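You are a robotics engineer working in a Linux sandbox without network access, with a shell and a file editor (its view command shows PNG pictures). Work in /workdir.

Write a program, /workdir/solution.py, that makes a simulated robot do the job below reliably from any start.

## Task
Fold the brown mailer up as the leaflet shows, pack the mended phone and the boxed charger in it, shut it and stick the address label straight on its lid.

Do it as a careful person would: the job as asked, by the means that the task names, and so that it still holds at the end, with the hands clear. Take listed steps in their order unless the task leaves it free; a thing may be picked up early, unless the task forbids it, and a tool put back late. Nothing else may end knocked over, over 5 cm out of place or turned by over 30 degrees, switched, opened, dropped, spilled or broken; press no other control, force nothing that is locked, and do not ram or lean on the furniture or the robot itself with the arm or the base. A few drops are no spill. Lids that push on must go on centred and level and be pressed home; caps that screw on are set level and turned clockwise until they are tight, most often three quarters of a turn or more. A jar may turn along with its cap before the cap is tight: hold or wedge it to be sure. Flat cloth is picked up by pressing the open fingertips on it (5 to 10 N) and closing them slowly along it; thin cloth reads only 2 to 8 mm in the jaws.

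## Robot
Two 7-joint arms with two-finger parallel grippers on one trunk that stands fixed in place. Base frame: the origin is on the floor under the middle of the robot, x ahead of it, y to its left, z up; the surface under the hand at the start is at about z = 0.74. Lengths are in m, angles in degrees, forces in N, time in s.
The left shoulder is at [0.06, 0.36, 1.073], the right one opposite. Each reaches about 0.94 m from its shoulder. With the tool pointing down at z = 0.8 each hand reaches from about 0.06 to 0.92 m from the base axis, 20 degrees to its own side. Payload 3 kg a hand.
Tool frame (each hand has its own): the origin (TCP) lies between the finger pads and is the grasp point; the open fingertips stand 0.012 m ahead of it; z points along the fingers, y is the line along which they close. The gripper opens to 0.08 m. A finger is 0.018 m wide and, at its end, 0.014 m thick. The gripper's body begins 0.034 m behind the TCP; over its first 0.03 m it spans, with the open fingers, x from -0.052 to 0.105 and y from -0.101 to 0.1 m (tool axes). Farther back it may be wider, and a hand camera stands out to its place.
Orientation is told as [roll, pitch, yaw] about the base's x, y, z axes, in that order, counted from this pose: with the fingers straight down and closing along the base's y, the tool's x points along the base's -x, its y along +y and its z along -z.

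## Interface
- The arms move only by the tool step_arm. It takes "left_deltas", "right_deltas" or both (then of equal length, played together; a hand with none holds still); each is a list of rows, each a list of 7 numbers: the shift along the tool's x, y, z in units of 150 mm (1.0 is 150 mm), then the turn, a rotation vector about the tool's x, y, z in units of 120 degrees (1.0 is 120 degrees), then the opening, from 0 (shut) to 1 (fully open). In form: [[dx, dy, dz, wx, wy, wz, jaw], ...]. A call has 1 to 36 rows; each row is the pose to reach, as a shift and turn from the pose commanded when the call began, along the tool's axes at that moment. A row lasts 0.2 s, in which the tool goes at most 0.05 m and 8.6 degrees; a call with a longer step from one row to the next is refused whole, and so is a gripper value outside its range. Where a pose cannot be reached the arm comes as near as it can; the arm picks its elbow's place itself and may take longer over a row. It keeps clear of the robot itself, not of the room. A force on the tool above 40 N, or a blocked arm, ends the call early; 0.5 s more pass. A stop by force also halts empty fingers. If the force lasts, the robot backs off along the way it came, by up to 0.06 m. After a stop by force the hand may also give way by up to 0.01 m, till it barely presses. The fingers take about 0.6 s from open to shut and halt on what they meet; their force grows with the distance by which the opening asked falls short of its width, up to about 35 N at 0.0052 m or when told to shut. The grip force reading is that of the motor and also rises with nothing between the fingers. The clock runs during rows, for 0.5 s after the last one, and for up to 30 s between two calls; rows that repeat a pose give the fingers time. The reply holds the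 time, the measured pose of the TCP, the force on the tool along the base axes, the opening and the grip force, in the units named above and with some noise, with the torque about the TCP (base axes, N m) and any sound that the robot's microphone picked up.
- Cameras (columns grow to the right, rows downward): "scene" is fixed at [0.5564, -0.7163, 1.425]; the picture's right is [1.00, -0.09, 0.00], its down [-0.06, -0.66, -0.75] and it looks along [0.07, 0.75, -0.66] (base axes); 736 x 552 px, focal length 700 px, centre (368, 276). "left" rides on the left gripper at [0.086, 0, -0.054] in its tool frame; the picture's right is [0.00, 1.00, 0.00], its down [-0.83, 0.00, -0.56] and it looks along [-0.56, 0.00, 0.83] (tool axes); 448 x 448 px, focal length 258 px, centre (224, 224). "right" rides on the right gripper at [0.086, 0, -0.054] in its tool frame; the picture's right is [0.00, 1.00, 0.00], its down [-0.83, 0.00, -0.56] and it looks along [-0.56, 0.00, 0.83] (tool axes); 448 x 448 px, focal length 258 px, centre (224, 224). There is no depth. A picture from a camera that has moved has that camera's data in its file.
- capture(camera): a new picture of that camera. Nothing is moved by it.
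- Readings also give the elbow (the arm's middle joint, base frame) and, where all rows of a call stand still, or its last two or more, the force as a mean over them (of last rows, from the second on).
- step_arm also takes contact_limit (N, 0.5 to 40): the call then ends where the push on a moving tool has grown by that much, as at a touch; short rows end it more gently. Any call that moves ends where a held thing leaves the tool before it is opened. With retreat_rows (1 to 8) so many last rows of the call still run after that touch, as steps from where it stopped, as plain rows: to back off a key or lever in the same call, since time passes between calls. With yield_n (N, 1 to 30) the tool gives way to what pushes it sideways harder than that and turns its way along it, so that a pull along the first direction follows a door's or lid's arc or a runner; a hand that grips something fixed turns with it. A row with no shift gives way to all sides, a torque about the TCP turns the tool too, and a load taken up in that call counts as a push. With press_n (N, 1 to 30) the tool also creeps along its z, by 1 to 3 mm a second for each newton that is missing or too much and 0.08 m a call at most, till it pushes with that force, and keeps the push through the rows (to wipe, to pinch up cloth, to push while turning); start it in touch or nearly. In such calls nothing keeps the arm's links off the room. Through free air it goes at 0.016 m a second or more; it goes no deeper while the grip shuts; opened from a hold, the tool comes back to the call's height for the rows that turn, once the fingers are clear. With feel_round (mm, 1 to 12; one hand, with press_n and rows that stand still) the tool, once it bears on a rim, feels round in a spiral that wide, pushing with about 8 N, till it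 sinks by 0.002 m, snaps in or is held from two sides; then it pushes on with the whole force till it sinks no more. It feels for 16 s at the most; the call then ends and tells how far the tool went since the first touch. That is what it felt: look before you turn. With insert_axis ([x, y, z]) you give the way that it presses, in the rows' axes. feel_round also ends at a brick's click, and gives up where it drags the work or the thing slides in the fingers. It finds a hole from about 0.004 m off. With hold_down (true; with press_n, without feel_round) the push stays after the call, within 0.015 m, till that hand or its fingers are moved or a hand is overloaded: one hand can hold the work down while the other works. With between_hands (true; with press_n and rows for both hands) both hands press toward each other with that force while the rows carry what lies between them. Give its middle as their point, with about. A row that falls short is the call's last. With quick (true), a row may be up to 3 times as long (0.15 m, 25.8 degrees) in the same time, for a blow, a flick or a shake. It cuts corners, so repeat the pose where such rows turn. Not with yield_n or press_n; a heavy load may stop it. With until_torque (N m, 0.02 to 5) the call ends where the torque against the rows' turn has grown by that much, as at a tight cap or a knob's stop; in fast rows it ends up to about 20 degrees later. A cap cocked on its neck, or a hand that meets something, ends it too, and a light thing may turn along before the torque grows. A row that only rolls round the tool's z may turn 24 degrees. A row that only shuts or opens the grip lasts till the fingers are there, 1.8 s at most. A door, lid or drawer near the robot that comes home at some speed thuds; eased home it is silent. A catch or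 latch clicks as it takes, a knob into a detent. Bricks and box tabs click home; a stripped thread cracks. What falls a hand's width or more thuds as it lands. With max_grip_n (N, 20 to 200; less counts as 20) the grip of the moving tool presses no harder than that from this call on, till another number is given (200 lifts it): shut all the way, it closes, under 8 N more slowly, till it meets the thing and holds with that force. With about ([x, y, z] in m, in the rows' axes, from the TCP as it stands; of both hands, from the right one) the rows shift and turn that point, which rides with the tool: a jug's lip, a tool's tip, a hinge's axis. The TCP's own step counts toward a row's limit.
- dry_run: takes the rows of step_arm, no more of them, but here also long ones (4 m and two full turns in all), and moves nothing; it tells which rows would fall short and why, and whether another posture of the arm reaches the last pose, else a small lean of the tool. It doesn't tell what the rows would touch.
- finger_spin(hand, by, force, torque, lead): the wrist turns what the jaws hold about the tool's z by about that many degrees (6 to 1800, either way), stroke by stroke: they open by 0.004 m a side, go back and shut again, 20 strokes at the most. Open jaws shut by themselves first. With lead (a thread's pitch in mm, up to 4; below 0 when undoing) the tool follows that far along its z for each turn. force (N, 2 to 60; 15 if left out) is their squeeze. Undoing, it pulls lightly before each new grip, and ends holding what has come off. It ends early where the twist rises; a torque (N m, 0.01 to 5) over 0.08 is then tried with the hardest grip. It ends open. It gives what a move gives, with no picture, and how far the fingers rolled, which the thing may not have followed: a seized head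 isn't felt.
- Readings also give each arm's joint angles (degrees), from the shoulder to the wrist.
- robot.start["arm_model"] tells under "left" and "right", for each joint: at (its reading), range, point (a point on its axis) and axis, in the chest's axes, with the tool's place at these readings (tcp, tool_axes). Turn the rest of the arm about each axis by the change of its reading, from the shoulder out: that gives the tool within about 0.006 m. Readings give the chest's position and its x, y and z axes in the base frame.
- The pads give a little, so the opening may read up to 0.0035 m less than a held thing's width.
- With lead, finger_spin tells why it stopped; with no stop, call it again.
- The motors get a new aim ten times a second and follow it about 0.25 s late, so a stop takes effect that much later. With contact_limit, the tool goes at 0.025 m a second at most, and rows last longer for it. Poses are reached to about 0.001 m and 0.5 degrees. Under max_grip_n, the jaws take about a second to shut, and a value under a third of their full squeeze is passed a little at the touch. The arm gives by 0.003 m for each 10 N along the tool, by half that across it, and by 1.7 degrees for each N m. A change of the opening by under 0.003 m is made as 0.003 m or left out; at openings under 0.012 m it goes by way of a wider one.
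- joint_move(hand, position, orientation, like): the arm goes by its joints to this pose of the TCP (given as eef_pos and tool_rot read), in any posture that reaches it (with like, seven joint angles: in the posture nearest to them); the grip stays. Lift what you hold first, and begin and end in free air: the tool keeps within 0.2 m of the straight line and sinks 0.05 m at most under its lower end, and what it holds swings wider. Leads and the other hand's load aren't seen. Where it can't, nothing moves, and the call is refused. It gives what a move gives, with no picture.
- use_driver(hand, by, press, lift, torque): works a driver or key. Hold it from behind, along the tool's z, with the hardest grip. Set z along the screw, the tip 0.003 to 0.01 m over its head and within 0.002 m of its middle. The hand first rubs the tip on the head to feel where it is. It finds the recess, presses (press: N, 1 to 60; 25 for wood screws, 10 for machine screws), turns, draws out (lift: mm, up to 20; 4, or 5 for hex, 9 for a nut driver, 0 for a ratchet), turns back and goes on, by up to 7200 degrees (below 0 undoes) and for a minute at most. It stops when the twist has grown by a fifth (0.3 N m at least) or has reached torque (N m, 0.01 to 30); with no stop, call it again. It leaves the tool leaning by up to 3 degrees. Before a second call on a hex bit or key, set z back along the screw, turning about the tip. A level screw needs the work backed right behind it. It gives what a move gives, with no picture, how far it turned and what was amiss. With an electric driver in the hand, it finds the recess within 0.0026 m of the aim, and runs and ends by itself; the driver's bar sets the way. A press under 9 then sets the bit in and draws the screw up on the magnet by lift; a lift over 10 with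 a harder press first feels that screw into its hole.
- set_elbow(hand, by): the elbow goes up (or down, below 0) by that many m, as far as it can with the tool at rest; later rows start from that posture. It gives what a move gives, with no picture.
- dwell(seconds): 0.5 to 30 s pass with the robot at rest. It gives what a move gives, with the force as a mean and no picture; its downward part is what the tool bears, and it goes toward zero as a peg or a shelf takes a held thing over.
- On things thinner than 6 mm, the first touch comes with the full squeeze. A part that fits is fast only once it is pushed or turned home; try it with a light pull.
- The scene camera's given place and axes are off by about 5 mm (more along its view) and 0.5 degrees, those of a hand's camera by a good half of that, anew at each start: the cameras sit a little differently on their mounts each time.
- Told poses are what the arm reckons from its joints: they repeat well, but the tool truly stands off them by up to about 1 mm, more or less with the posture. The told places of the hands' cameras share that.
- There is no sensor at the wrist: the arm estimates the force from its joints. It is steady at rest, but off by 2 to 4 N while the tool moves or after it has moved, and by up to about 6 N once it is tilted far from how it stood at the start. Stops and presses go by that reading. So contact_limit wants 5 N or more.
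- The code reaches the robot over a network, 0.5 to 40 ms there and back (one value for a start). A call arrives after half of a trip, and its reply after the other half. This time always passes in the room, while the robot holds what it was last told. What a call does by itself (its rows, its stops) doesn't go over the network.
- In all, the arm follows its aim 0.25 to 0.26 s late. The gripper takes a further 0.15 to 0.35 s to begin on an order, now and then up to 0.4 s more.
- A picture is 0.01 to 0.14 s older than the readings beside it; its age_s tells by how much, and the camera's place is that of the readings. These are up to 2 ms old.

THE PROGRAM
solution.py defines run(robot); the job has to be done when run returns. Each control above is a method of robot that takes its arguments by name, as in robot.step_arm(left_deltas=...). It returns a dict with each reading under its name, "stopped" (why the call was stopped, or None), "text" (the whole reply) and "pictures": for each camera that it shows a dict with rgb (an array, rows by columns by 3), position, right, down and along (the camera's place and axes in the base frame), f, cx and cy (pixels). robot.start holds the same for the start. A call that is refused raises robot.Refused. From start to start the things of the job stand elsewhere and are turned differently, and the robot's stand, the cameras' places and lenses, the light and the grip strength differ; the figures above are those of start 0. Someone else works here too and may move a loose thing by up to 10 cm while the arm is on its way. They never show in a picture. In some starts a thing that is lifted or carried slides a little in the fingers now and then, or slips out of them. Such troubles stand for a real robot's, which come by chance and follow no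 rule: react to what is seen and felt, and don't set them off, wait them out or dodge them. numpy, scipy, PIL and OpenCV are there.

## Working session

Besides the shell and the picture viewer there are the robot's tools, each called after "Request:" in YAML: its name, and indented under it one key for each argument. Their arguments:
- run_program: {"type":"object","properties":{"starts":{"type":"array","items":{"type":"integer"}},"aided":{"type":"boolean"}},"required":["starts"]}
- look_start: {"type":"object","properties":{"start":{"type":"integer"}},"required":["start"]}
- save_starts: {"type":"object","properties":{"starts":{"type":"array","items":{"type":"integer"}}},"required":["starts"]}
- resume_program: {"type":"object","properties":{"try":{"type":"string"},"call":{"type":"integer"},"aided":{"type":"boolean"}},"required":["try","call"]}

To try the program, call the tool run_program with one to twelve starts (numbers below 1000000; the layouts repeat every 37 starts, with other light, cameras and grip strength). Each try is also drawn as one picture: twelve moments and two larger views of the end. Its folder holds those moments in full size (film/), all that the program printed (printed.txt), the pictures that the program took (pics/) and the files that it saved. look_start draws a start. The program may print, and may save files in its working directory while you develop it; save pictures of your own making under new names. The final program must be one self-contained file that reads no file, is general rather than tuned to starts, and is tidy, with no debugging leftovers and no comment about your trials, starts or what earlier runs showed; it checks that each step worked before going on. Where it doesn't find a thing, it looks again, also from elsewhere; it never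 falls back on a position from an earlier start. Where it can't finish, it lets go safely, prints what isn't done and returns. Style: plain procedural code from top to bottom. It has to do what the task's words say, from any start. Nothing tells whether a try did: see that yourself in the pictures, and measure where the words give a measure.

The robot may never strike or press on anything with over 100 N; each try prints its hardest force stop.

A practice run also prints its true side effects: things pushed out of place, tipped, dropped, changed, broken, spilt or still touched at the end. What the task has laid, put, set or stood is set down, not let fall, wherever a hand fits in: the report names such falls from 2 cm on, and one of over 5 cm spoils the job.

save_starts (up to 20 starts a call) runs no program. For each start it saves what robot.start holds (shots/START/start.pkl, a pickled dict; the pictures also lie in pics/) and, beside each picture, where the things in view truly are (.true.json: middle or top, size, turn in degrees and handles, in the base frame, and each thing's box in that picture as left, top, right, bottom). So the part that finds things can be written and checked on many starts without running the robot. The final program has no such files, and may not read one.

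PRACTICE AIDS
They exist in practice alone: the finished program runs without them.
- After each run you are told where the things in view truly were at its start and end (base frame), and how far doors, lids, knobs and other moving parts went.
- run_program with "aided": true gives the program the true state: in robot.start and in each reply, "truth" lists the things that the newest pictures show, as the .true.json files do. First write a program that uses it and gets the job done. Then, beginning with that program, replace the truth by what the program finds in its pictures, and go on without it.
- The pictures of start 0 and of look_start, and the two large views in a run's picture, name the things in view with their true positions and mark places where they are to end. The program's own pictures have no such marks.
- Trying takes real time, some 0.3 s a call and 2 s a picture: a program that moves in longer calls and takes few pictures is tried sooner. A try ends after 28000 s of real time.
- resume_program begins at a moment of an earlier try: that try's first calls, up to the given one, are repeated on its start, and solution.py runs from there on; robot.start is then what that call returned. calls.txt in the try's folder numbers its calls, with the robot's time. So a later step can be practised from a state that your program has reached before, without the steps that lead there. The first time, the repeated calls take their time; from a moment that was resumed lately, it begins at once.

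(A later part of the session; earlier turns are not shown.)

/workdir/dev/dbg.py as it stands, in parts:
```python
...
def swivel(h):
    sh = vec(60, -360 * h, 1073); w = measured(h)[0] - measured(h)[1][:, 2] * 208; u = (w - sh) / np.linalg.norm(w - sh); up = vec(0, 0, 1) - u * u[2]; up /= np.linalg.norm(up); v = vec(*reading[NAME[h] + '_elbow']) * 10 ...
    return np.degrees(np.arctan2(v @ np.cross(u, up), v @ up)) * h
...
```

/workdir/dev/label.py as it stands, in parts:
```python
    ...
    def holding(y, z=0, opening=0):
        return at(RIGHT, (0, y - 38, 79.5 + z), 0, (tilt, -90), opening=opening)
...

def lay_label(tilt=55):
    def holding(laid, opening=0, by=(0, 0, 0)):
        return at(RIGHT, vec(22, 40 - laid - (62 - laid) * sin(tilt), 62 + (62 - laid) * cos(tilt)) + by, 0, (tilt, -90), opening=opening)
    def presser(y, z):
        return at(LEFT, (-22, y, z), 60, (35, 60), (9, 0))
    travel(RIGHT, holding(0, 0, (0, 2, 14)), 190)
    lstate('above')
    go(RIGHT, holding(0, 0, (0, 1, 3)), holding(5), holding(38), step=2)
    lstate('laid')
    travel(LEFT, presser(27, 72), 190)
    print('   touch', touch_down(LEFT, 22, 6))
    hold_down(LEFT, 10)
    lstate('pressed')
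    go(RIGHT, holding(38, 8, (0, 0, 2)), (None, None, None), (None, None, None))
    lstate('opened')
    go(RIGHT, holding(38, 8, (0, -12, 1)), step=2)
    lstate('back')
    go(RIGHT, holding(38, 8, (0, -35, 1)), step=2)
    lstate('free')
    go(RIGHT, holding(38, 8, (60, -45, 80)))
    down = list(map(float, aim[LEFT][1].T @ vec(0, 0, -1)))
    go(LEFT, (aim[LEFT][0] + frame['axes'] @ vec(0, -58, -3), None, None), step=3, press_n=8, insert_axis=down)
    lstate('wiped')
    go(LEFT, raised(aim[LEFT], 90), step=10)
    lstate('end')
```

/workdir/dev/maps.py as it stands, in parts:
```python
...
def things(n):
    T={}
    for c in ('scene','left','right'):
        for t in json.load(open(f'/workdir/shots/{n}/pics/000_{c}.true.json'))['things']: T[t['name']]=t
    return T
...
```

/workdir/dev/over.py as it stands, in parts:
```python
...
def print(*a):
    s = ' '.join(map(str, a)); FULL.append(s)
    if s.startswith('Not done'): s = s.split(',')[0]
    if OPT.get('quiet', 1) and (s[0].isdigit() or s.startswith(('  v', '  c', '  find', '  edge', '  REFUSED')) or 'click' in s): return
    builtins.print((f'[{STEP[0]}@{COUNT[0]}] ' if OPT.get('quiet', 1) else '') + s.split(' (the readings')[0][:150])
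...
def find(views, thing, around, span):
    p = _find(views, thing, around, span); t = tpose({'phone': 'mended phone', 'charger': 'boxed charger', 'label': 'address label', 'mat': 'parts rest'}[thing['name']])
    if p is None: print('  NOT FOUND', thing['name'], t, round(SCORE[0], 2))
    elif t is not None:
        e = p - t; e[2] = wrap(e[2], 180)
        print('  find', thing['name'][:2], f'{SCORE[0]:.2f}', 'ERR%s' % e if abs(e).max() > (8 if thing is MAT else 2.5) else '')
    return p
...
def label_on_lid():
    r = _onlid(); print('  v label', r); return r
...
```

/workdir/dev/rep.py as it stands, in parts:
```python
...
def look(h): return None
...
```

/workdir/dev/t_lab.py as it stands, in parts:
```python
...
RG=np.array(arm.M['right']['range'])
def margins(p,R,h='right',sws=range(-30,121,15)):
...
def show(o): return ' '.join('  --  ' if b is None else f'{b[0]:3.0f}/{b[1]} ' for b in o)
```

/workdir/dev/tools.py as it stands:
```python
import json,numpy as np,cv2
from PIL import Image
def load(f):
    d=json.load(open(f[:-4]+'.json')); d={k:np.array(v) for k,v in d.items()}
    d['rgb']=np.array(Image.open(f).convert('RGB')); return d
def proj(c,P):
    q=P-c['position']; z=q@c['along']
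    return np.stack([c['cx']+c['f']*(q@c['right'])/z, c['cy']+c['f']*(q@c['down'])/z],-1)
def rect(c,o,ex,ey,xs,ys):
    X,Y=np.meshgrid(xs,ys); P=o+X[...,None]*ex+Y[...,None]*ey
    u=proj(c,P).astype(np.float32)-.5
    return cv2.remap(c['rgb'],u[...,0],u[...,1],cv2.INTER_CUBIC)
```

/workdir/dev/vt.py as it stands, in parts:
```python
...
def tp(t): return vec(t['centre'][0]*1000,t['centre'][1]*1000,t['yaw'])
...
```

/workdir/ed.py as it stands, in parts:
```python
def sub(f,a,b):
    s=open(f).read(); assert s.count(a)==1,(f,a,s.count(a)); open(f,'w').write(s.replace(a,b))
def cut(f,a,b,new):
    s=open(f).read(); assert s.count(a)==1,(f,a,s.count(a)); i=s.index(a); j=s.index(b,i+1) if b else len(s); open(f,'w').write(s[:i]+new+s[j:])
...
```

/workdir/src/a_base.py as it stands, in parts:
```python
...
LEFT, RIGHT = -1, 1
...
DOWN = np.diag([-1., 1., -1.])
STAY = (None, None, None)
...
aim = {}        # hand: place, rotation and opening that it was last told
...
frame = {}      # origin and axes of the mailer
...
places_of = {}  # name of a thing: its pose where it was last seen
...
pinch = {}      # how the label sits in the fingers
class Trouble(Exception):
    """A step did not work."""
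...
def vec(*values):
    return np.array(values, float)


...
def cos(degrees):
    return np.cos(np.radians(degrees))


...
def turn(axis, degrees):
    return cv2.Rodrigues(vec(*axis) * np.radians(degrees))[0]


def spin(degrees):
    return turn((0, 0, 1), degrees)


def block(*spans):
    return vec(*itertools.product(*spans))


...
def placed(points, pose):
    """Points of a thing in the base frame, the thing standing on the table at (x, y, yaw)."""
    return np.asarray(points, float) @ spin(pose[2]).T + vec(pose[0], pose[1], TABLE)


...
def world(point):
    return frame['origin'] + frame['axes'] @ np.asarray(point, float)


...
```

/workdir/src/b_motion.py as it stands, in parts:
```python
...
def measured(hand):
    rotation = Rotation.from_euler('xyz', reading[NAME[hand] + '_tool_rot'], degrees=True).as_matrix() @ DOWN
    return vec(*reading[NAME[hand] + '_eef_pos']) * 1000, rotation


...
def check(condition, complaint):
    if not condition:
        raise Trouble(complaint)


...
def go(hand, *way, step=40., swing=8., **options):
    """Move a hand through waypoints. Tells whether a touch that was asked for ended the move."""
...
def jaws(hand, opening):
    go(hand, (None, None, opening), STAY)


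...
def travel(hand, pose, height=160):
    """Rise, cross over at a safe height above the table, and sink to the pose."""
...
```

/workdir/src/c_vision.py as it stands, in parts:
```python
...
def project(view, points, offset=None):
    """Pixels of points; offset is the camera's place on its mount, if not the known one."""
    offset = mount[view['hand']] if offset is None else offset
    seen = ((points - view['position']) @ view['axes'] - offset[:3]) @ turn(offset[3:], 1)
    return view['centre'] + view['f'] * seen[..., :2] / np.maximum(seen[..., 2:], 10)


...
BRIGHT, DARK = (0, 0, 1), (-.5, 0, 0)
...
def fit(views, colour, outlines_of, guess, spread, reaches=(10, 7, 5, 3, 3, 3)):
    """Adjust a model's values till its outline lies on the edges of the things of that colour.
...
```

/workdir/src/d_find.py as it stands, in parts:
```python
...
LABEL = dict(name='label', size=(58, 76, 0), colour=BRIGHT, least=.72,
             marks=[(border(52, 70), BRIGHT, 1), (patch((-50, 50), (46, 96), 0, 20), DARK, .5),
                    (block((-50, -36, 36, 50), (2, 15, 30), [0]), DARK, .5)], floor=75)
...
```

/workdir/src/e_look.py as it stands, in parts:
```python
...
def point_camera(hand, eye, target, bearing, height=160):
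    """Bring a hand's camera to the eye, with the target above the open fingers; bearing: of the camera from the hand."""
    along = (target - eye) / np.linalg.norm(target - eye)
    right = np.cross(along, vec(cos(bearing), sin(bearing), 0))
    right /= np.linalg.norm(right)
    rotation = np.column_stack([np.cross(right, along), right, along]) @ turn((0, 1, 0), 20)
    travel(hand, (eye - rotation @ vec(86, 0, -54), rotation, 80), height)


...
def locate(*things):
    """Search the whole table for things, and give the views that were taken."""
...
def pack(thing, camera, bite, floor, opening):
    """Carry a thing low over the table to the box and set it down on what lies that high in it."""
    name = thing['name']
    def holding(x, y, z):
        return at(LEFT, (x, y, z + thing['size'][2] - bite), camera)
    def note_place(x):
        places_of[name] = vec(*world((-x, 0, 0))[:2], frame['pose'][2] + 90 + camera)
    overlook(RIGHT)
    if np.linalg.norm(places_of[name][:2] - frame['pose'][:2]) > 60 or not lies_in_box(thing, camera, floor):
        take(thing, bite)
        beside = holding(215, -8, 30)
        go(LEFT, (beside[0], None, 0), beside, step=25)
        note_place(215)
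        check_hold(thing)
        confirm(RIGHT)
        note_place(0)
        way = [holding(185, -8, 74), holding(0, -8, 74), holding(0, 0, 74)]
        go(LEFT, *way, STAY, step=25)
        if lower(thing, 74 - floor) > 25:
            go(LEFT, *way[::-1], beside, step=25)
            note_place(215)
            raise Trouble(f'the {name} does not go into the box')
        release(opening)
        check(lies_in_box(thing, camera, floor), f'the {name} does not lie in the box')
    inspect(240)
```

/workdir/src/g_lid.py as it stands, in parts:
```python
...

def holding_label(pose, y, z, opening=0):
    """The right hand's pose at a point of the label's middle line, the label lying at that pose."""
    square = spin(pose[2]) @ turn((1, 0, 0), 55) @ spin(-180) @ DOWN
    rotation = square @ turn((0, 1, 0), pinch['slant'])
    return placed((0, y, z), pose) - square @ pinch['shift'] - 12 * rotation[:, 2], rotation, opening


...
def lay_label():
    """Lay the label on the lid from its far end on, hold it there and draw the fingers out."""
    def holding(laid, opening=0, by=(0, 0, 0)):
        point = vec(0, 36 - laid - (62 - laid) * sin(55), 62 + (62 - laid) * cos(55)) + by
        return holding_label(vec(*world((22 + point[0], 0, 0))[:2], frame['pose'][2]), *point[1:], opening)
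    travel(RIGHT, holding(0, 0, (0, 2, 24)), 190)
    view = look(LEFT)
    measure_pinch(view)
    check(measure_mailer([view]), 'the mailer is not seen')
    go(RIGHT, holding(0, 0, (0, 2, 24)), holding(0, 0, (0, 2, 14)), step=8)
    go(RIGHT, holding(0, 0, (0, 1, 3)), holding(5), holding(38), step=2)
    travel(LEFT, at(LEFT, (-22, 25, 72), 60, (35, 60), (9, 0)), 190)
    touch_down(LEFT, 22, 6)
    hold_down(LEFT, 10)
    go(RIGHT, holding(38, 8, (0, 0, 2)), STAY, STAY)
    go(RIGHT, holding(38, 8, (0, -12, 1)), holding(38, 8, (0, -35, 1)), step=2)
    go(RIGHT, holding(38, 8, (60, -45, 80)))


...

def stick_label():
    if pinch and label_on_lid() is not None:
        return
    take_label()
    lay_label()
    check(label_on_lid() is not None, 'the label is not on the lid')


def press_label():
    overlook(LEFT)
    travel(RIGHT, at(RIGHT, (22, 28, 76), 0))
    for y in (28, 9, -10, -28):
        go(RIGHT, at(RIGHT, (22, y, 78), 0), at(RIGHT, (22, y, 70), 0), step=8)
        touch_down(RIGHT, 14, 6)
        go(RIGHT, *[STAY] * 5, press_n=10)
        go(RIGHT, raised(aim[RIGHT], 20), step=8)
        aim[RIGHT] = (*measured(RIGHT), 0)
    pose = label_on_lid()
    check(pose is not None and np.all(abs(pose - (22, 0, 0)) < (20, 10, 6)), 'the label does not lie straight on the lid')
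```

```bash
cd /workdir; cat dev/t_lab.py; cat dev/arm.py; cat dev/over.py; cat mk.py
```

```text
import sys; sys.path.insert(0,'/workdir/dev')
import arm
from maps import things
for f in ('f_fold','g_lid'): exec(open(f'/workdir/src/{f}.py').read())
RG=np.array(arm.M['right']['range'])
def margins(p,R,h='right',sws=range(-30,121,15)):
    out=[]; q=vec(-50,60,70,130,-90,50,50)
    for sw in sws:
        best=None
        for q0 in (vec(-70,55,75,140,-80,60,0),vec(0,20,10,130,0,40,-45),vec(-40,50,50,140,-150,40,0),vec(-40,50,50,140,120,40,-100)):
            x,c=arm.ik(h,p/1000,R,sw,q0)
            if c>1e-3: continue
            x=wrap(x-RG.mean(1))+RG.mean(1); m=np.minimum(x-RG[:,0],RG[:,1]-x)
            if best is None or m.min()>best[0]: best=(m.min(),m.argmin()+1,x)
        out.append(best)
    return out
def show(o): return ' '.join('  --  ' if b is None else f'{b[0]:3.0f}/{b[1]} ' for b in o)
import numpy as np, pickle
from scipy.spatial.transform import Rotation as Rot
from scipy.optimize import least_squares
M=pickle.load(open('/workdir/shots/2/start.pkl','rb'))['arm_model']
C=np.array([0,0,1.073])
def fk(h,q):
    m=M[h]; R=np.eye(3); t=np.zeros(3); pts=[]
    for a,p,ax,x in zip(m['at'],m['point'],m['axis'],q):
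        p=np.array(p); pts.append(R@p+t+C); r=Rot.from_rotvec(np.array(ax)*np.radians(x-a)).as_matrix()
        t=t+R@(p-r@p); R=R@r
    return R@np.array(m['tcp'])+t+C, R@np.array(m['tool_axes']).T, np.array(pts)
def swivel(h,q):
    P=fk(h,q)[2]; s,e,w=P[0],P[3],P[4]; u=(w-s)/np.linalg.norm(w-s); up=np.array([0,0,1.])-u*u[2]; up/=np.linalg.norm(up); v=e-s
    return np.degrees(np.arctan2(v@np.cross(u,up),v@up))*(1 if h=='right' else -1)
def ik(h,p,R,sw,q0):
    def f(q):
        a,b,_=fk(h,q); return np.r_[(a-p)*1000,Rot.from_matrix(b@R.T).as_rotvec(degrees=True),swivel(h,q)-sw]
    r=least_squares(f,q0); return r.x,r.cost


# ======== practice overlay
import pickle, base64, zlib, time
np.set_printoptions(precision=1, suppress=True, linewidth=200)
import builtins
FULL = []
def print(*a):
    s = ' '.join(map(str, a)); FULL.append(s)
    if s.startswith('Not done'): s = s.split(',')[0]
    if OPT.get('quiet', 1) and (s[0].isdigit() or s.startswith(('  v', '  c', '  find', '  edge', '  REFUSED')) or 'click' in s): return
    builtins.print((f'[{STEP[0]}@{COUNT[0]}] ' if OPT.get('quiet', 1) else '') + s.split(' (the readings')[0][:150])
TRUTH = {}; LOG = []; CALLS = []; COUNT = [OPT.get('call', 0)]; STEP = [-1]; T0 = time.time()
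class Counted:
    def __init__(s, r): s.r = r; s.start = r.start; s.Refused = r.Refused
    def __getattr__(s, k):
        f = getattr(s.r, k)
        def g(**kw):
            COUNT[0] += 1
            try: out = f(**kw)
            except s.Refused as why: print('  REFUSED', k, kw.get('hand'), str(why)[:90]); raise
            for l in out.get('text', '').split('\n'):
                if 'heard' in l or 'out of reach' in l: print('  @%d' % COUNT[0], l[:170])
            if k != 'capture': CALLS.append((COUNT[0], k, {a: b for a, b in out.items() if a not in ('pictures', 'truth')}))
            if out.get('stopped') and 'as much as was asked' not in out['stopped'] and frame:
                for h in NAME:
                    print(f"  STOP@{COUNT[0]} {NAME[h][0]} tcp[{I(local(vec(*out[NAME[h] + '_eef_pos']) * 1000))}] F[{I(vec(*out[NAME[h] + '_wrist_force']) @ frame['axes'])}] q[{I(out[NAME[h] + '_joint angles'])}]")
                if OPT.get('strict'):
                    for c in ('scene', 'left', 'right'): s.r.capture(camera=c)
                    COUNT[0] += 3
            if k == 'capture':
                TRUTH.update({t['name']: t for t in out.get('truth') or []})
                LOG.append(dict(n=COUNT[0], step=STEP[0], cam=kw['camera'], truth=out.get('truth'), frame=frame.get('pose'), bend=dict(bend), locked=set(locked), mount=dict(mount), reading={a: b for a, b in reading.items() if a not in ('pictures', 'truth', 'arm_model', 'text')}))
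            return out
        return g
def tname(p): return 'brown mailer ' + {'tuck': 'tuck flap'}.get(p, p) if isinstance(p, str) else f"brown mailer {NAME[p[1]]} {p[0].replace('wing', 'lid wing')}"
def sname(p): return (p[0] + p.split()[-1][:2] if ' ' in p else p[:2]) if isinstance(p, str) else NAME[p[1]][0] + sname(p[0])
def tpose(n): t = TRUTH.get(n); return None if t is None else vec(t['centre'][0] * 1000, t['centre'][1] * 1000, t['yaw'])
def I(v): return ','.join(f'{x:.0f}' for x in v)
LAST = {}
_measure = measure_mailer
def measure_mailer(views):
    ok = _measure(views); t = tpose('brown mailer'); s = ''
    if t is not None:
        e = frame['pose'] - t; e[2] = wrap(e[2])
        if abs(e).max() > 1.3 or not ok: s += f' ERR{e.round(1)}' + ('' if ok else ' LOST')
        if TRUTH['brown mailer']['tilt'] > 1: s += f" tilt{TRUTH['brown mailer']['tilt']}"
    for p in PANELS:
        a = TRUTH.get(tname(p), {}).get('now')
        if a is None: continue
        if abs(a - bend.get(p, 0)) > 7: s += f' {sname(p)}={a:.0f}({bend.get(p, 0):.0f})'
        elif abs(a - LAST.get(p, 0)) > 4: s += f' {sname(p)}={a:.0f}'
        else: continue
        LAST[p] = a
    if s: print('  ' + ('c' if len(views) == 1 else 'v') + s)
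    TRUTH.clear(); return ok
_find = find
def find(views, thing, around, span):
    p = _find(views, thing, around, span); t = tpose({'phone': 'mended phone', 'charger': 'boxed charger', 'label': 'address label', 'mat': 'parts rest'}[thing['name']])
    if p is None: print('  NOT FOUND', thing['name'], t, round(SCORE[0], 2))
    elif t is not None:
        e = p - t; e[2] = wrap(e[2], 180)
        print('  find', thing['name'][:2], f'{SCORE[0]:.2f}', 'ERR%s' % e if abs(e).max() > (8 if thing is MAT else 2.5) else '')
    return p
def state(tag='', cams=('right', 'left')):
    TRUTH.clear()
    for c in cams: robot.capture(camera=c)
    t = tpose('brown mailer'); A = ' '.join(f"{sname(p)}={TRUTH[tname(p)]['now']:.1f}" for p in PANELS if tname(p) in TRUTH and sname(p) in OPT.get('show', '').split())
    F = ' '.join(f"{NAME[h][0].upper()}[{I(vec(*reading[NAME[h] + '_wrist_force']) @ frame['axes'])}]g{gap(h):.0f}" for h in NAME)
    print('   ', tag, A, '' if t is None else f"d={I(local(vec(*t[:2], 740))[:2])},{wrap(t[2] - frame['pose'][2]):.0f} t{TRUTH['brown mailer']['tilt']}", F); TRUTH.clear()
_go = go
def go(hand, *way, **o):
    import inspect as ins
    try: return _go(hand, *way, **o)
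    finally:
        fs = [f for f in ins.stack(0)[1:5] if f.function not in ('go', 'jaws')]
        if fs and fs[0].function in OPT.get('trace', '').split(): state(f'{fs[0].function[:7]}:{fs[0].lineno}', OPT.get('cams', ('right', 'left')))
_search = search; SCORE = [0]
def search(*a):
    r = _search(*a); SCORE[0] = r[1]; return r
_pinch = measure_pinch
def measure_pinch(view):
    _pinch(view); t = TRUTH.get('address label'); p, R = measured(RIGHT); print('  v pinch', pinch, t and (vec(*t['centre']) * 1000 - p) @ R)
_onlid = label_on_lid
def label_on_lid():
    r = _onlid(); print('  v label', r); return r
SAVED = ('aim', 'mount', 'frame', 'bend', 'locked', 'places_of', 'room', 'unsure', 'pinch'); STATES = {}
_achieve = achieve
def achieve(what, step, *a):
    STEP[0] += 1
    if STEP[0] < OPT.get('first', 0) or STEP[0] in OPT.get('skip', ()): return
    if STEP[0] > OPT.get('last', 99): raise Trouble('end')
    if STEP[0] == OPT.get('first', 0) and 'state' in OPT:
        z = pickle.loads(zlib.decompress(base64.b64decode(OPT['state'])))
        for k in SAVED: globals()[k].clear(); globals()[k].update(z.get(k, ()))
        reading.update(z['reading']); LAST.update(bend)
    STATES[STEP[0]] = COUNT[0], pickle.dumps({**{k: globals()[k] for k in SAVED}, 'reading': {a: b for a, b in reading.items() if a not in ('pictures', 'truth', 'arm_model')}})
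    print(f'{STEP[0]}@{COUNT[0]} {what}')
    try: _achieve(what, step, *a)
    finally:
        pickle.dump((STATES, LOG, CALLS), open('log.pkl', 'wb'))
    if step is survey: print('  edge', room['edge'], 'goal', room['goal'], 'err', wrap(frame['pose'] - tpose('brown mailer')) if 'brown mailer' in TRUTH else '')
_withdraw = withdraw; FAILS = [0]
def withdraw():
    FAILS[0] += 1
    if FAILS[0] >= OPT.get('strict', 99):
        print('   T', ' '.join(f"{sname(p)}={t['now']:.0f}" for t in sum([robot.capture(camera=c).get('truth') or [] for c in ('scene',)], []) for p in PANELS if tname(p) == t['name'] and abs(t['now']) > 2))
        for c in ('left', 'right'): robot.capture(camera=c)
        raise Trouble('strict')
    _withdraw()
_run = run
def run(r):
    try: _run(Counted(r))
    finally: print(f'real {time.time() - T0:.0f} s'); open('full.txt', 'w').write('\n'.join(FULL))
#!/usr/bin/env python3
"""mk.py final | mk.py "dict(opts)" [run step]: builds solution.py (with the practice overlay unless final)"""
import sys,glob,pickle,base64,zlib,py_compile
s=''.join(open(f).read() for f in sorted(glob.glob('/workdir/src/*.py')))
if sys.argv[1]!='final':
    o=eval(sys.argv[1])
    if len(sys.argv)>2:
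        d=glob.glob(f'/workdir/runs/{sys.argv[2]}*')[0]; n,z=pickle.load(open(d+'/log.pkl','rb'))[0][int(sys.argv[3])]
        o.update(first=int(sys.argv[3]),call=n,state=base64.b64encode(zlib.compress(z)).decode()); print('resume',d.split('/')[-1],n)
    s+=f'\n\nOPT = {o!r}\n'+open('/workdir/dev/over.py').read()+''.join(open('/workdir/dev/'+f).read() for f in o.get('extra','').split())
open('/workdir/solution.py','w').write(s); py_compile.compile('/workdir/solution.py',doraise=True)
src/ complete draft written. ./mk.py "dict(last=5,trace='kink',show='fwa')" [run step] builds with overlay dev/over.py (resume: prints call number); ./mk.py final = clean build.
ctx8: run 057: flow works to stand_lid_up. Runs are parallel (15 min). New: back wall by grip, wings squeezed flat (rest 93), one-hand close with lean-40 pin. ./pr.sh run start lo hi ; ./lg.py run start from to; vt.run_views/restore
ctx9: fixes 1-8 of summary in; go() single hand; unsure set; pinch (label pose in fingers), lies_in_box, label_on_lid written (to be checked on pictures)
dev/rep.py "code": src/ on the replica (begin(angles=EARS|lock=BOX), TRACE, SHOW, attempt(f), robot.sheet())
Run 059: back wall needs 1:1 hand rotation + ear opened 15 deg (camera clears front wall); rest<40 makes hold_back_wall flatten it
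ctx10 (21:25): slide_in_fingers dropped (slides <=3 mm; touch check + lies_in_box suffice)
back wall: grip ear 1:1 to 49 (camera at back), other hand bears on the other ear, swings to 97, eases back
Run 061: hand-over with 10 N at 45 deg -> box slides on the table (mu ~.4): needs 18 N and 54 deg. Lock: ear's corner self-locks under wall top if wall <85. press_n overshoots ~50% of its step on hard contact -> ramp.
```

```bash
cd /workdir; cat dev/maps.py | head -30; cat dev/vt.py | head -40; cat ed.py; nproc
```

```text
import sys,json,numpy as np,cv2; sys.path.insert(0,'/workdir/dev')
from tools import *; from sim import PAN
def things(n):
    T={}
    for c in ('scene','left','right'):
        for t in json.load(open(f'/workdir/shots/{n}/pics/000_{c}.true.json'))['things']: T[t['name']]=t
    return T
if __name__=='__main__':
  out=[];k=.0036
  ys=np.arange(.62,-.62,-k); xs=np.arange(1.1,.28,-k)
  for n in range(int(sys.argv[1]),int(sys.argv[2])):
    im=np.zeros((len(xs),len(ys),3),np.uint8)
    for c in ('left','right','scene'):
        C=load(f'/workdir/shots/{n}/pics/000_{c}.png')
        if c!='scene': C['rgb'][290:]=0
        a=rect(C,np.array([0,0,.74]),np.array([0,1.,0]),np.array([1.,0,0]),ys,xs); m=(a.sum(2)>0)&((im.sum(2)==0)); im[m]=a[m]
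    im=im[...,::-1].copy(); px=lambda P:np.int32(np.c_[(.62-P[:,1])/k,(1.1-P[:,0])/k])
    for nm,t in things(n).items():
        if 'size' not in t or 'centre' not in t: continue
        a=np.radians(t['yaw']);R=np.array([[np.cos(a),-np.sin(a)],[np.sin(a),np.cos(a)]])
        if nm=='brown mailer':
            for p in PAN.values():
                for q in p[4]: cv2.polylines(im,[px(np.array(q)@R.T/1000+t['centre'][:2])],1,(255,255,255))
        else: cv2.polylines(im,[px(np.array([(1,1),(1,-1),(-1,-1),(-1,1)])*t['size'][:2]/2@R.T+t['centre'][:2])],1,(0,255,0) if nm[:4] in('mend','boxe') else (0,255,255) if 'label' in nm else (255,0,255))
    cv2.putText(im,str(n),(3,15),0,.6,(0,0,255),2); out.append(im)
  out+=[out[0]*0]*(-len(out)%5); cv2.imwrite('/workdir/view/a.png',np.vstack([np.hstack(out[i:i+5]) for i in range(0,len(out),5)]))
"""offline vision tests"""
import pickle,sys,time,glob
for f in ('a_base','b_motion','c_vision','d_find','e_look'): exec(compile(open(f'/workdir/src/{f}.py').read(),f,'exec'))
np.set_printoptions(precision=2,suppress=True,linewidth=200)
def measured(hand):
    return np.array(reading[NAME[hand] + '_eef_pos']) * 1000, Rotation.from_euler('xyz', reading[NAME[hand] + '_tool_rot'], degrees=True).as_matrix() @ DOWN
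def gap(hand): return reading[NAME[hand] + '_finger_gap'] * 1000
for h in NAME: mount[h]=np.zeros(6)
def load(path):
    V=[];T={}
    for s in pickle.load(open(path,'rb')):
        reading.update(s['reading']); v=make_view(s['hand'],s['picture']); v['rgb']=s['picture']['rgb']; v['tag']=s['tag']; v['truth']={t['name']:t for t in s['truth'] or []}; V.append(v)
        for k,t in v['truth'].items(): T.setdefault(k,t)
    return V,T
def run_views(name,keep=lambda l:True):
    import json
    d=glob.glob(f'/workdir/runs/{name}')[0]; L=pickle.load(open(d+'/log.pkl','rb'))[1]; V=[]
    F=[f for f in sorted(glob.glob(d+'/pics/*.png'),key=lambda f:int(f.split('/')[-1].split('_')[0])) if '/000_' not in f and 'scene' not in f]
    for l,f in zip([l for l in L if l['cam']!='scene'],F):
        assert l['cam'] in f,(l['cam'],f)
        if not keep(l): continue
        p=json.load(open(f[:-3]+'json')); p['rgb']=cv2.imread(f)[...,::-1].copy(); reading.update(l['reading'])
        v=make_view(LEFT if l['cam']=='left' else RIGHT,p); v.update(rgb=p['rgb'],log=l,truth={t['name']:t for t in l['truth'] or []}); V.append(v)
    return V
def restore(v):
    l=v['log']; mount.update(l['mount']); bend.clear(); bend.update(l['bend']); locked.clear(); locked.update(l['locked']); reading.update(l['reading'])
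    if l['frame'] is not None: set_frame(l['frame'])
def start_views(n):
    sys.path.insert(0,'/workdir/dev'); from maps import things
    S=pickle.load(open(f'/workdir/shots/{n}/start.pkl','rb')); reading.update(S); V=[make_view(h,S['pictures'][NAME[h]]) for h in NAME]
    for v in V: v['rgb']=S['pictures'][NAME[v['hand']]]['rgb']
    return V,things(n)
def tp(t): return vec(t['centre'][0]*1000,t['centre'][1]*1000,t['yaw'])
def draw(v,outl,k=1,col=(0,255,255)):
    im=cv2.resize(v['rgb'],None,fx=k,fy=k,interpolation=cv2.INTER_CUBIC); hd=cv2.resize(v['hidden'],None,fx=k,fy=k)>0; im[hd]=im[hd]*.6+(80,0,0)
    for o in outl: cv2.polylines(im,[cv2.convexHull(np.int32(((o+.5)*k-.5)*16))],1,col,1,cv2.LINE_AA,4)
    return im
def sheet(ims,cols):
    ims=list(ims)+[ims[0]*0]*(-len(ims)%cols); cv2.imwrite('/workdir/view/a.png',np.vstack([np.hstack(ims[i:i+cols]) for i in range(0,len(ims),cols)])[...,::-1])
if __name__=='__main__': exec(sys.argv[1])
def sub(f,a,b):
    s=open(f).read(); assert s.count(a)==1,(f,a,s.count(a)); open(f,'w').write(s.replace(a,b))
def cut(f,a,b,new):
    s=open(f).read(); assert s.count(a)==1,(f,a,s.count(a)); i=s.index(a); j=s.index(b,i+1) if b else len(s); open(f,'w').write(s[:i]+new+s[j:])
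A,B,C,D,E,F,G,H=['/workdir/src/'+n+'.py' for n in 'a_base b_motion c_vision d_find e_look f_fold g_lid h_run'.split()]; O='/workdir/dev/over.py'
2
```

```bash
cd /workdir; cat > dev/t_lab2.py <<'E'
from t_lab import *
from vt import tp
for n in range(37):
    T=things(n)
    if 'address label' in T: print(n,tp(T['address label']).round(0),end='; ')
print()
for n in (19,28,25,1,5,20,22,12,15,26,6):
    T=things(n)
    if 'address label' not in T: print(n,'none'); continue
    pose=tp(T['address label'])
    for tilt in (30,22):
        R=spin(pose[2])@turn((1,0,0),tilt)@spin(-180)@DOWN
        p=placed((0,-35,73),pose)-12*R[:,2]
        print(n,tilt,show(margins(p,R,sws=range(-20,101,20))))
E
cd dev; cat > /tmp/x.py <<'E'
import sys; sys.path.insert(0,'/workdir/dev')
exec(open('/workdir/dev/vt.py').read().split("if __name__")[0])
exec(open('/workdir/dev/t_lab.py').read())
exec(open('/workdir/dev/t_lab2.py').read().split('\n',2)[2])
E
time python3 /tmp/x.py
```

```text
0 [ 704. -329.  -78.]; 1 [ 502. -303.  -93.]; 2 [ 684. -370.  -94.]; 3 [ 648. -375.  -91.]; 4 [ 659. -254.  -70.]; 5 [ 497. -406.  -84.]; 6 [ 570. -370.  -98.]; 7 [ 763. -244.  -61.]; 8 [ 651. -333. -117.]; 9 [ 599. -434.  -67.]; 10 [ 598. -279.  -62.]; 11 [ 761. -457.  -76.]; 12 [ 524. -486.  -55.]; 13 [ 653. -420.  -95.]; 14 [ 701. -389. -119.]; 15 [ 542. -293.  -92.]; 16 [ 642. -434.  -72.]; 17 [ 570. -398.  -98.]; 18 [ 672. -424.  -76.]; 19 [ 384. -476.  -97.]; 20 [ 502. -437.  -90.]; 21 [ 720. -388.  -74.]; 22 [ 497. -459.  -59.]; 23 [ 597. -350.  -67.]; 24 [ 687. -350.  -71.]; 25 [ 446. -300. -103.]; 26 [ 553. -334.  -86.]; 27 [ 649. -447. -117.]; 28 [ 436. -397. -102.]; 29 [ 631. -298.  -81.]; 30 [ 625. -474.  -81.]; 31 [ 693. -425.  -95.]; 32 [ 710. -385.  -63.]; 33 [ 786. -457.  -53.]; 34 [ 734. -276.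 -120.]; 35 [ 666. -348.  -68.]; 36 [ 660. -398.  -97.]; 
19 30 -12/7    9/5   -6/5    8/4    3/4    0/4   -2/4 
19 22   6/7   -6/4   13/4    7/4    3/4    1/4   -1/4 
28 30  -7/7   -2/5   12/4    8/4    5/4    3/4    1/4 
28 22  16/4    8/5   13/4   10/4    7/4    5/4    3/4 
25 30  -0/4   17/4   12/4    9/4    7/4    5/4    3/4 
25 22  20/4   18/4   14/4   12/4   10/4    8/4    2/2 
1 30   2/7   12/5   22/4   19/4   16/4   14/4    1/2 
1 22  25/4   29/4   23/4   20/4   18/4   17/4   -0/2 
5 30  -4/7    6/7   10/5   21/4   18/4   15/4    1/2 
5 22   2/6    9/4   25/4   21/4   19/4   17/4    0/2 
20 30  -2/7    8/7   14/5   22/4   19/4   16/4    1/2 
20 22   4/6   10/4   26/4   22/4   20/4   18/4   -0/2 
22 30 -13/6    5/6   20/6   24/4   24/4   17/2   -1/2 
22 22  -6/6   10/6   16/4   24/4   24/4   18/2   -1/2 
12 30 -14/6    2/6   12/5   27/4   30/4   16/2   -3/2 
12 22  -5/7    5/6   22/4   29/4   30/4   17/2   -3/2 
15 30  10/7   17/5   29/4   25/4   23/4   18/2   -1/2 
15 22  30/4   33/4   29/4   27/4   25/4   18/2   -1/2 
26 30   7/7    4/6   30/5   28/4   25/4   18/2   -1/2 
26 22  30/4   27/6   31/4   28/4   27/4   18/2   -2/2 
6 30  14/7   13/5   33/4   29/4   27/4   18/2   -1/2 
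6 22  33/4   32/6   32/4   31/4   29/4   17/2   -2/2 
real	0m14.372s
user	0m14.450s
sys	0m0.056s
```

```bash
cd /workdir/dev; cat > /tmp/y.py <<'E'
import sys; sys.path.insert(0,'/workdir/dev')
exec(open('/workdir/dev/vt.py').read().split("if __name__")[0])
exec(open('/workdir/dev/t_lab.py').read())
print(RG.round(0)); print(arm.swivel('right',[-70,55,75,140,-80,60,0]))
for n in (19,28,25,33,11):
    pose=tp(things(n)['address label'])
    for tilt in (30,):
      for (y,z,w) in ((20,130,40),(-45,85,40),(-45,63,40),(-28,76,16),(-5,130,0),(30,150,0)):
        R=spin(pose[2])@turn((1,0,0),tilt)@spin(-180)@DOWN
        p=placed((0,y,z),pose)-R@vec(0,w/2,12)
        print(n,tilt,(y,z),show(margins(p,R,sws=range(10,86,15))))
E
time python3 /tmp/y.py
```

```text
[[-164.  164.]
 [ -99.   99.]
 [-164.  164.]
 [   6.  174.]
 [-164.  164.]
 [ -33.  179.]
 [-209.  119.]]
52.68074760448167
19 30 (20, 130)  -2/4   15/4   11/4    9/4    8/4    7/4 
19 30 (-45, 85)  -8/5   11/4    6/4    3/4    1/4   -1/4 
19 30 (-45, 63)  -8/5    5/5    8/4    5/4    3/4    1/4 
19 30 (-28, 76)  -9/5    8/5    9/4    6/4    3/4    1/4 
19 30 (-5, 130)  -8/4   11/4    6/4    3/4    2/4   -0/4 
19 30 (30, 150)  -3/4   12/4    9/4    8/4    6/4    5/4 
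28 30 (20, 130)  21/4   17/4   15/4   14/4   12/4   11/4 
28 30 (-45, 85)  15/4   11/4    8/4    5/4    4/4    2/4 
28 30 (-45, 63)  13/5   12/4    9/4    7/4    5/4    3/4 
28 30 (-28, 76)  15/5   13/4   10/4    8/4    6/4    4/4 
28 30 (-5, 130)  16/4   11/4    9/4    7/4    6/4    4/4 
28 30 (30, 150)  19/4   15/4   14/4   12/4   11/4   10/4 
25 30 (20, 130)  19/4   18/4   17/4   16/4   14/4   13/4 
25 30 (-45, 85)  13/4   11/4    9/4    7/4    6/4    4/4 
25 30 (-45, 63)  15/4   13/4   10/4    9/4    7/4    5/4 
25 30 (-28, 76)  16/4   13/4   11/4    9/4    8/4    6/4 
25 30 (-5, 130)  14/4   12/4   10/4    9/4    8/4    7/4 
25 30 (30, 150)  17/4   16/4   15/4   14/4   13/4   12/4 
33 30 (20, 130)  50/7   52/2   42/2   32/2   21/2   10/2 
33 30 (-45, 85)  37/7   52/6   42/2   31/2   20/2    8/2 
33 30 (-45, 63)  34/7   50/6   40/2   29/2   18/2    6/2 
33 30 (-28, 76)  36/7   51/2   41/2   30/2   18/2    7/2 
33 30 (-5, 130)  44/7   54/2   44/2   33/2   21/2   10/2 
33 30 (30, 150)  50/7   53/2   44/2   33/2   22/2   11/2 
11 30 (20, 130)  45/6   48/6   44/2   33/2   22/2   10/2 
11 30 (-45, 85)  37/6   40/6   44/2   33/2   21/2    9/2 
11 30 (-45, 63)  36/6   39/6   42/2   31/2   20/2    7/2 
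11 30 (-28, 76)  37/6   40/6   42/2   32/2   20/2    8/2 
11 30 (-5, 130)  41/6   44/6   46/2   35/2   23/2   10/2 
11 30 (30, 150)  46/6   49/6   46/2   35/2   23/2   11/2 
real	0m28.633s
user	0m28.789s
sys	0m0.044s
```

```bash
cd /workdir; cat dev/label.py; python3 - <<'E'
from ed import *
cut(G,"def holding_label(","def lay_label(",'''def holding_label(pose, y, z, tilt, opening=0):
    """The right hand's pose with its lower fingertip at a point of the middle line of a label that lies at that pose."""
    square = spin(pose[2]) @ turn((1, 0, 0), tilt) @ spin(-180) @ DOWN
    rotation = square @ turn((0, 1, 0), pinch.get('slant', 0))
    return placed((0, y, z), pose) - square @ pinch.get('shift', vec(0, 0, 0)) - rotation @ vec(0, opening / 2, 12), rotation, opening


def label_on_feeder():
    middle = placed((0, 10, 75), places_of['label'])
    point_camera(RIGHT, middle + vec(0, -25, 210), middle, -90)
    return find([look(RIGHT)], LABEL, places_of['label'], (40, 40))


def take_label(pose):
    """Lift the label's free end with one finger, pinch it and peel the label off the feeder."""
    def fingertip(y, z, opening):
        return holding_label(pose, y, z, 30, opening)
    pinch.clear()
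    travel(RIGHT, fingertip(10, 130, 40), 130)
    go(RIGHT, fingertip(-46, 100, 40), fingertip(-46, 72, 40), fingertip(-46, 63, 40), STAY, step=12)
    go(RIGHT, fingertip(-31, 63, 40), fingertip(-29, 70, 40), *[fingertip(-28, 76, opening) for opening in range(40, 15, -3)], step=3)
    jaws(RIGHT, 0)
    go(RIGHT, fingertip(-8, 125, 0), fingertip(10, 150, 0), step=4)
    pinch.update(slant=0, shift=vec(0, 0, 0))


def measure_pinch(view):
    """Note how the label, which stands straight out of the fingers, truly sits in them."""
    place, rotation = measured(RIGHT)
    def outlines(values):
        corners = block((-29, 29), [0], (-14, 62)) + (values[0], 0, values[1])
        return [[project(view, place + 12 * rotation[:, 2] + corners @ (rotation @ turn((0, 1, 0), values[2])).T)]]
    guesses = block((-8, 0, 8), (0, 8), (-12, 0, 12))
    values, found = max((fit([view], BRIGHT, outlines, guess, (5, 5, 8)) for guess in guesses), key=lambda result: result[1])
    check(found > .5, 'the label is not in the fingers')
    pinch.update(slant=-values[2], shift=vec(values[0], 0, values[1]))


''')
sub(G,"*point[1:], opening)","*point[1:], 55, opening)")
sub(G,"""    go(RIGHT, holding(38, 8, (0, 0, 2)), STAY, STAY)
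    go(RIGHT, holding(38, 8, (0, -12, 1)), holding(38, 8, (0, -35, 1)), step=2)
    go(RIGHT, holding(38, 8, (60, -45, 80)))
""","""    go(RIGHT, holding(38, 8, (0, -2, -1)), STAY, STAY)
    go(RIGHT, holding(38, 8, (0, -14, -2)), holding(38, 8, (0, -37, -2)), step=2)
    go(RIGHT, holding(38, 8, (60, -45, 80)))
""")
sub(G,"(0, 2, 24)), 190)","(0, 2, 24)), 200)")
cut(G,"def stick_label(","def press_label(",'''def stick_label():
    if pinch and label_on_lid() is not None:
        return
    pose = label_on_feeder()
    if pose is not None:
        take_label(pose)
    elif not pinch:
        locate(LABEL)
        raise Trouble('the feeder has moved')
    lay_label()
    check(label_on_lid() is not None, 'the label is not on the lid')


''')
sub(E,"travel(hand, (eye - rotation @ vec(86, 0, -54), rotation, 80), height)","travel(hand, (eye - rotation @ vec(86, 0, -54), rotation, aim[hand][2] if pinch else 80), height)")
sub(E,"""        beside = holding(215, -8, 30)
""","""        clear = -8 - 37 * cos(camera)
        beside = holding(215, clear, 30)
""")
sub(E,"way = [holding(185, -8, 74), holding(0, -8, 74), holding(0, 0, 74)]","way = [holding(185, clear, 74), holding(0, clear, 74), holding(0, 0, 74)]")
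sub(E,"places_of[name] = vec(*world((-x, 0, 0))[:2], frame['pose'][2] + 90 + camera)","places_of[name] = vec(*world((-x, y, 0))[:2], frame['pose'][2] + 90 + camera)")
sub(E,"def note_place(x):","def note_place(x, y=0):")
s=open(E).read().replace("note_place(215)","note_place(215, clear)"); open(E,'w').write(s)
E
./mk.py "dict(strict=2,trace='take_label lay_label press_label',show='li',cams=('scene','left','right'))" 063_start28 20
```

```text
def lstate(tag, cams=('right', 'left')):
    T = truth(cams); t = T.get('address label')
    print(tag, t and (local(vec(*t['centre']) * 1000).round(1), t['yaw'], t['tilt'], t['foot_top_z']), 'gap %.1f' % gap(RIGHT), (force(RIGHT) @ frame['axes']).round(), (force(LEFT) @ frame['axes']).round(), 'lid', T.get('brown mailer lid', {}).get('now'))


def take_label(tilt=55):
    def holding(y, z=0, opening=0):
        return at(RIGHT, (0, y - 38, 79.5 + z), 0, (tilt, -90), opening=opening)
    travel(RIGHT, holding(-25, -2, 26), 170)
    go(RIGHT, holding(15, -2, 26), holding(15, 0, 26), step=8)
    jaws(RIGHT, 0)
    lstate('shut')
    go(RIGHT, holding(15 + 90 * (1 - sin(tilt)), 90 * cos(tilt)), step=4)
    lstate('peeled')


def lay_label(tilt=55):
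    def holding(laid, opening=0, by=(0, 0, 0)):
        return at(RIGHT, vec(22, 40 - laid - (62 - laid) * sin(tilt), 62 + (62 - laid) * cos(tilt)) + by, 0, (tilt, -90), opening=opening)
    def presser(y, z):
        return at(LEFT, (-22, y, z), 60, (35, 60), (9, 0))
    travel(RIGHT, holding(0, 0, (0, 2, 14)), 190)
    lstate('above')
    go(RIGHT, holding(0, 0, (0, 1, 3)), holding(5), holding(38), step=2)
    lstate('laid')
    travel(LEFT, presser(27, 72), 190)
    print('   touch', touch_down(LEFT, 22, 6))
    hold_down(LEFT, 10)
    lstate('pressed')
    go(RIGHT, holding(38, 8, (0, 0, 2)), (None, None, None), (None, None, None))
    lstate('opened')
    go(RIGHT, holding(38, 8, (0, -12, 1)), step=2)
    lstate('back')
    go(RIGHT, holding(38, 8, (0, -35, 1)), step=2)
    lstate('free')
    go(RIGHT, holding(38, 8, (60, -45, 80)))
    down = list(map(float, aim[LEFT][1].T @ vec(0, 0, -1)))
    go(LEFT, (aim[LEFT][0] + frame['axes'] @ vec(0, -58, -3), None, None), step=3, press_n=8, insert_axis=down)
    lstate('wiped')
    go(LEFT, raised(aim[LEFT], 90), step=10)
    lstate('end')
resume 063_start28 672
```

Request:
resume_program:
  try: "063_start28"
  call: 672
  aided: true

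```text
start 28: the program ran to its end; ended at 1112 s after 31 calls; force stops 1, the hardest at 40 N; side effects: parcel back is still touched; parcel front is still touched; parcel lid is still touched; picture: runs/064_start28/film.png
truly, at the start (base frame, m): brown mailer middle [0.487, -0.043, 0.741], turned 145.0 degrees; mended phone middle [0.451, 0.185, 0.748], turned 45.0 degrees; brown mailer inside top [0.484, -0.046, 0.743], turned 145.0 degrees; boxed charger middle [0.723, 0.081, 0.749], turned -137.0 degrees; address label middle [0.436, -0.397, 0.815], turned -102.0 degrees; label feeder middle [0.48, -0.406, 0.777], turned -102.0 degrees; brown mailer left lid wing middle [0.476, -0.231, 0.741], turned to 0.0 degrees (shut 90.0, open 0.0); brown mailer right front ear middle [0.443, 0.085, 0.741], turned to -0.0 degrees (shut 90.0, open 0.0); brown mailer front wall middle [0.533, 0.023, 0.741], turned to 0.0 degrees (shut 90.0, open 0.0); earpiece middle [0.535, 0.32, 0.754], turned -90.0 degrees; brown mailer left back ear middle [0.531, -0.171, 0.741], turned to 0.0 degrees (shut 90.0, open 0.0); display module middle [0.46, 0.32, 0.754], turned 90.0 degrees; brown mailer right outer wall middle [0.389, 0.027, 0.741], turned to -0.0 degrees (shut 90.0, open 0.0); keypad middle [0.615, 0.32, 0.756], turned -90.0 degrees; brown mailer tuck flap middle [0.351, -0.234, 0.741], turned to -0.0 degrees (shut 90.0, open 0.0); brown mailer right wall top middle [0.362, 0.045, 0.741], turned to -0.0 degrees (shut 90.0, open 0.0)
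truly, at the end (base frame, m): brown mailer middle [0.589, 0.313, 1.098], turned -90.0 degrees; mended phone middle [0.591, 0.311, 1.108], turned 0.0 degrees; brown mailer inside top [0.593, 0.313, 1.1], turned -90.0 degrees; boxed charger middle [0.395, 0.24, 0.749], turned 169.0 degrees; address label middle [0.436, -0.397, 0.815], turned -102.0 degrees; brown mailer back wall middle [0.649, 0.308, 1.125], turned to 73.3 degrees (shut 90.0, open 0.0); brown mailer front wall middle [0.53, 0.307, 1.126], turned to 73.4 degrees (shut 90.0, open 0.0); brown mailer left inner wall middle [0.589, 0.379, 1.148], turned to 105.9 degrees (shut 90.0, open 0.0); brown mailer right inner wall middle [0.59, 0.233, 1.122], turned to 104.5 degrees (shut 90.0, open 0.0); brown mailer left outer wall middle [0.589, 0.397, 1.143], turned to 89.0 degrees (shut 90.0, open 0.0); brown mailer left back ear middle [0.627, 0.394, 1.146], turned to 89.1 degrees (shut 90.0, open 0.0); brown mailer left front ear middle [0.551, 0.393, 1.147], turned to 89.1 degrees (shut 90.0, open 0.0); brown mailer left wall top middle [0.59, 0.39, 1.174], turned to 48.7 degrees (shut 90.0, open 0.0); brown mailer right back ear middle [0.628, 0.221, 1.114], turned to 89.1 degrees (shut 90.0, open 0.0); brown mailer right front ear middle [0.552, 0.22, 1.116], turned to 89.1 degrees (shut 90.0, open 0.0); brown mailer lid middle [0.708, 0.303, 1.156], turned to -67.1 degrees (shut 90.0, open 0.0)
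truly, parts that move: brown mailer left lid wing turns from 90 (shut) to 0 (open) degrees: 0 at the start, 0 to 172 on the way, 96.7 at the end; brown mailer right front ear turns from 90 (shut) to 0 (open) degrees: -0 at the start, -0 to 93.2 on the way, 89.1 at the end; brown mailer front wall turns from 90 (shut) to 0 (open) degrees: 0 at the start, 0 to 89.9 on the way, 73.4 at the end; brown mailer left back ear turns from 90 (shut) to 0 (open) degrees: 0 at the start, 0 to 91.6 on the way, 89.1 at the end; brown mailer right outer wall turns from 90 (shut) to 0 (open) degrees: -0 at the start, -0 to 90.5 on the way, 88.9 at the end; brown mailer tuck flap turns from 90 (shut) to 0 (open) degrees: -0 at the start, -4.3 to 125.5 on the way, 70.1 at the end; brown mailer right wall top turns from 90 (shut) to 0 (open) degrees: -0 at the start, -0 to 89.6 on the way, 73 at the end; brown mailer right inner wall turns from 90 (shut) to 0 (open) degrees: 92.5 at the start, 82.7 to 130.6 on the way, 104.5 at the end
[20@685] Could not pack the phone: the hand met nothing
[20@700] Could not pack the phone: the mailer is not seen
[20@701]    T bwa=73 fwa=73 liwa=106 riwa=104 lowa=89 lbea=89 lfea=89 lwto=49 rbea=89 rfea=89 li=-67
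[20@703] Not done: pack the phone
[20@703] real 676 s
```

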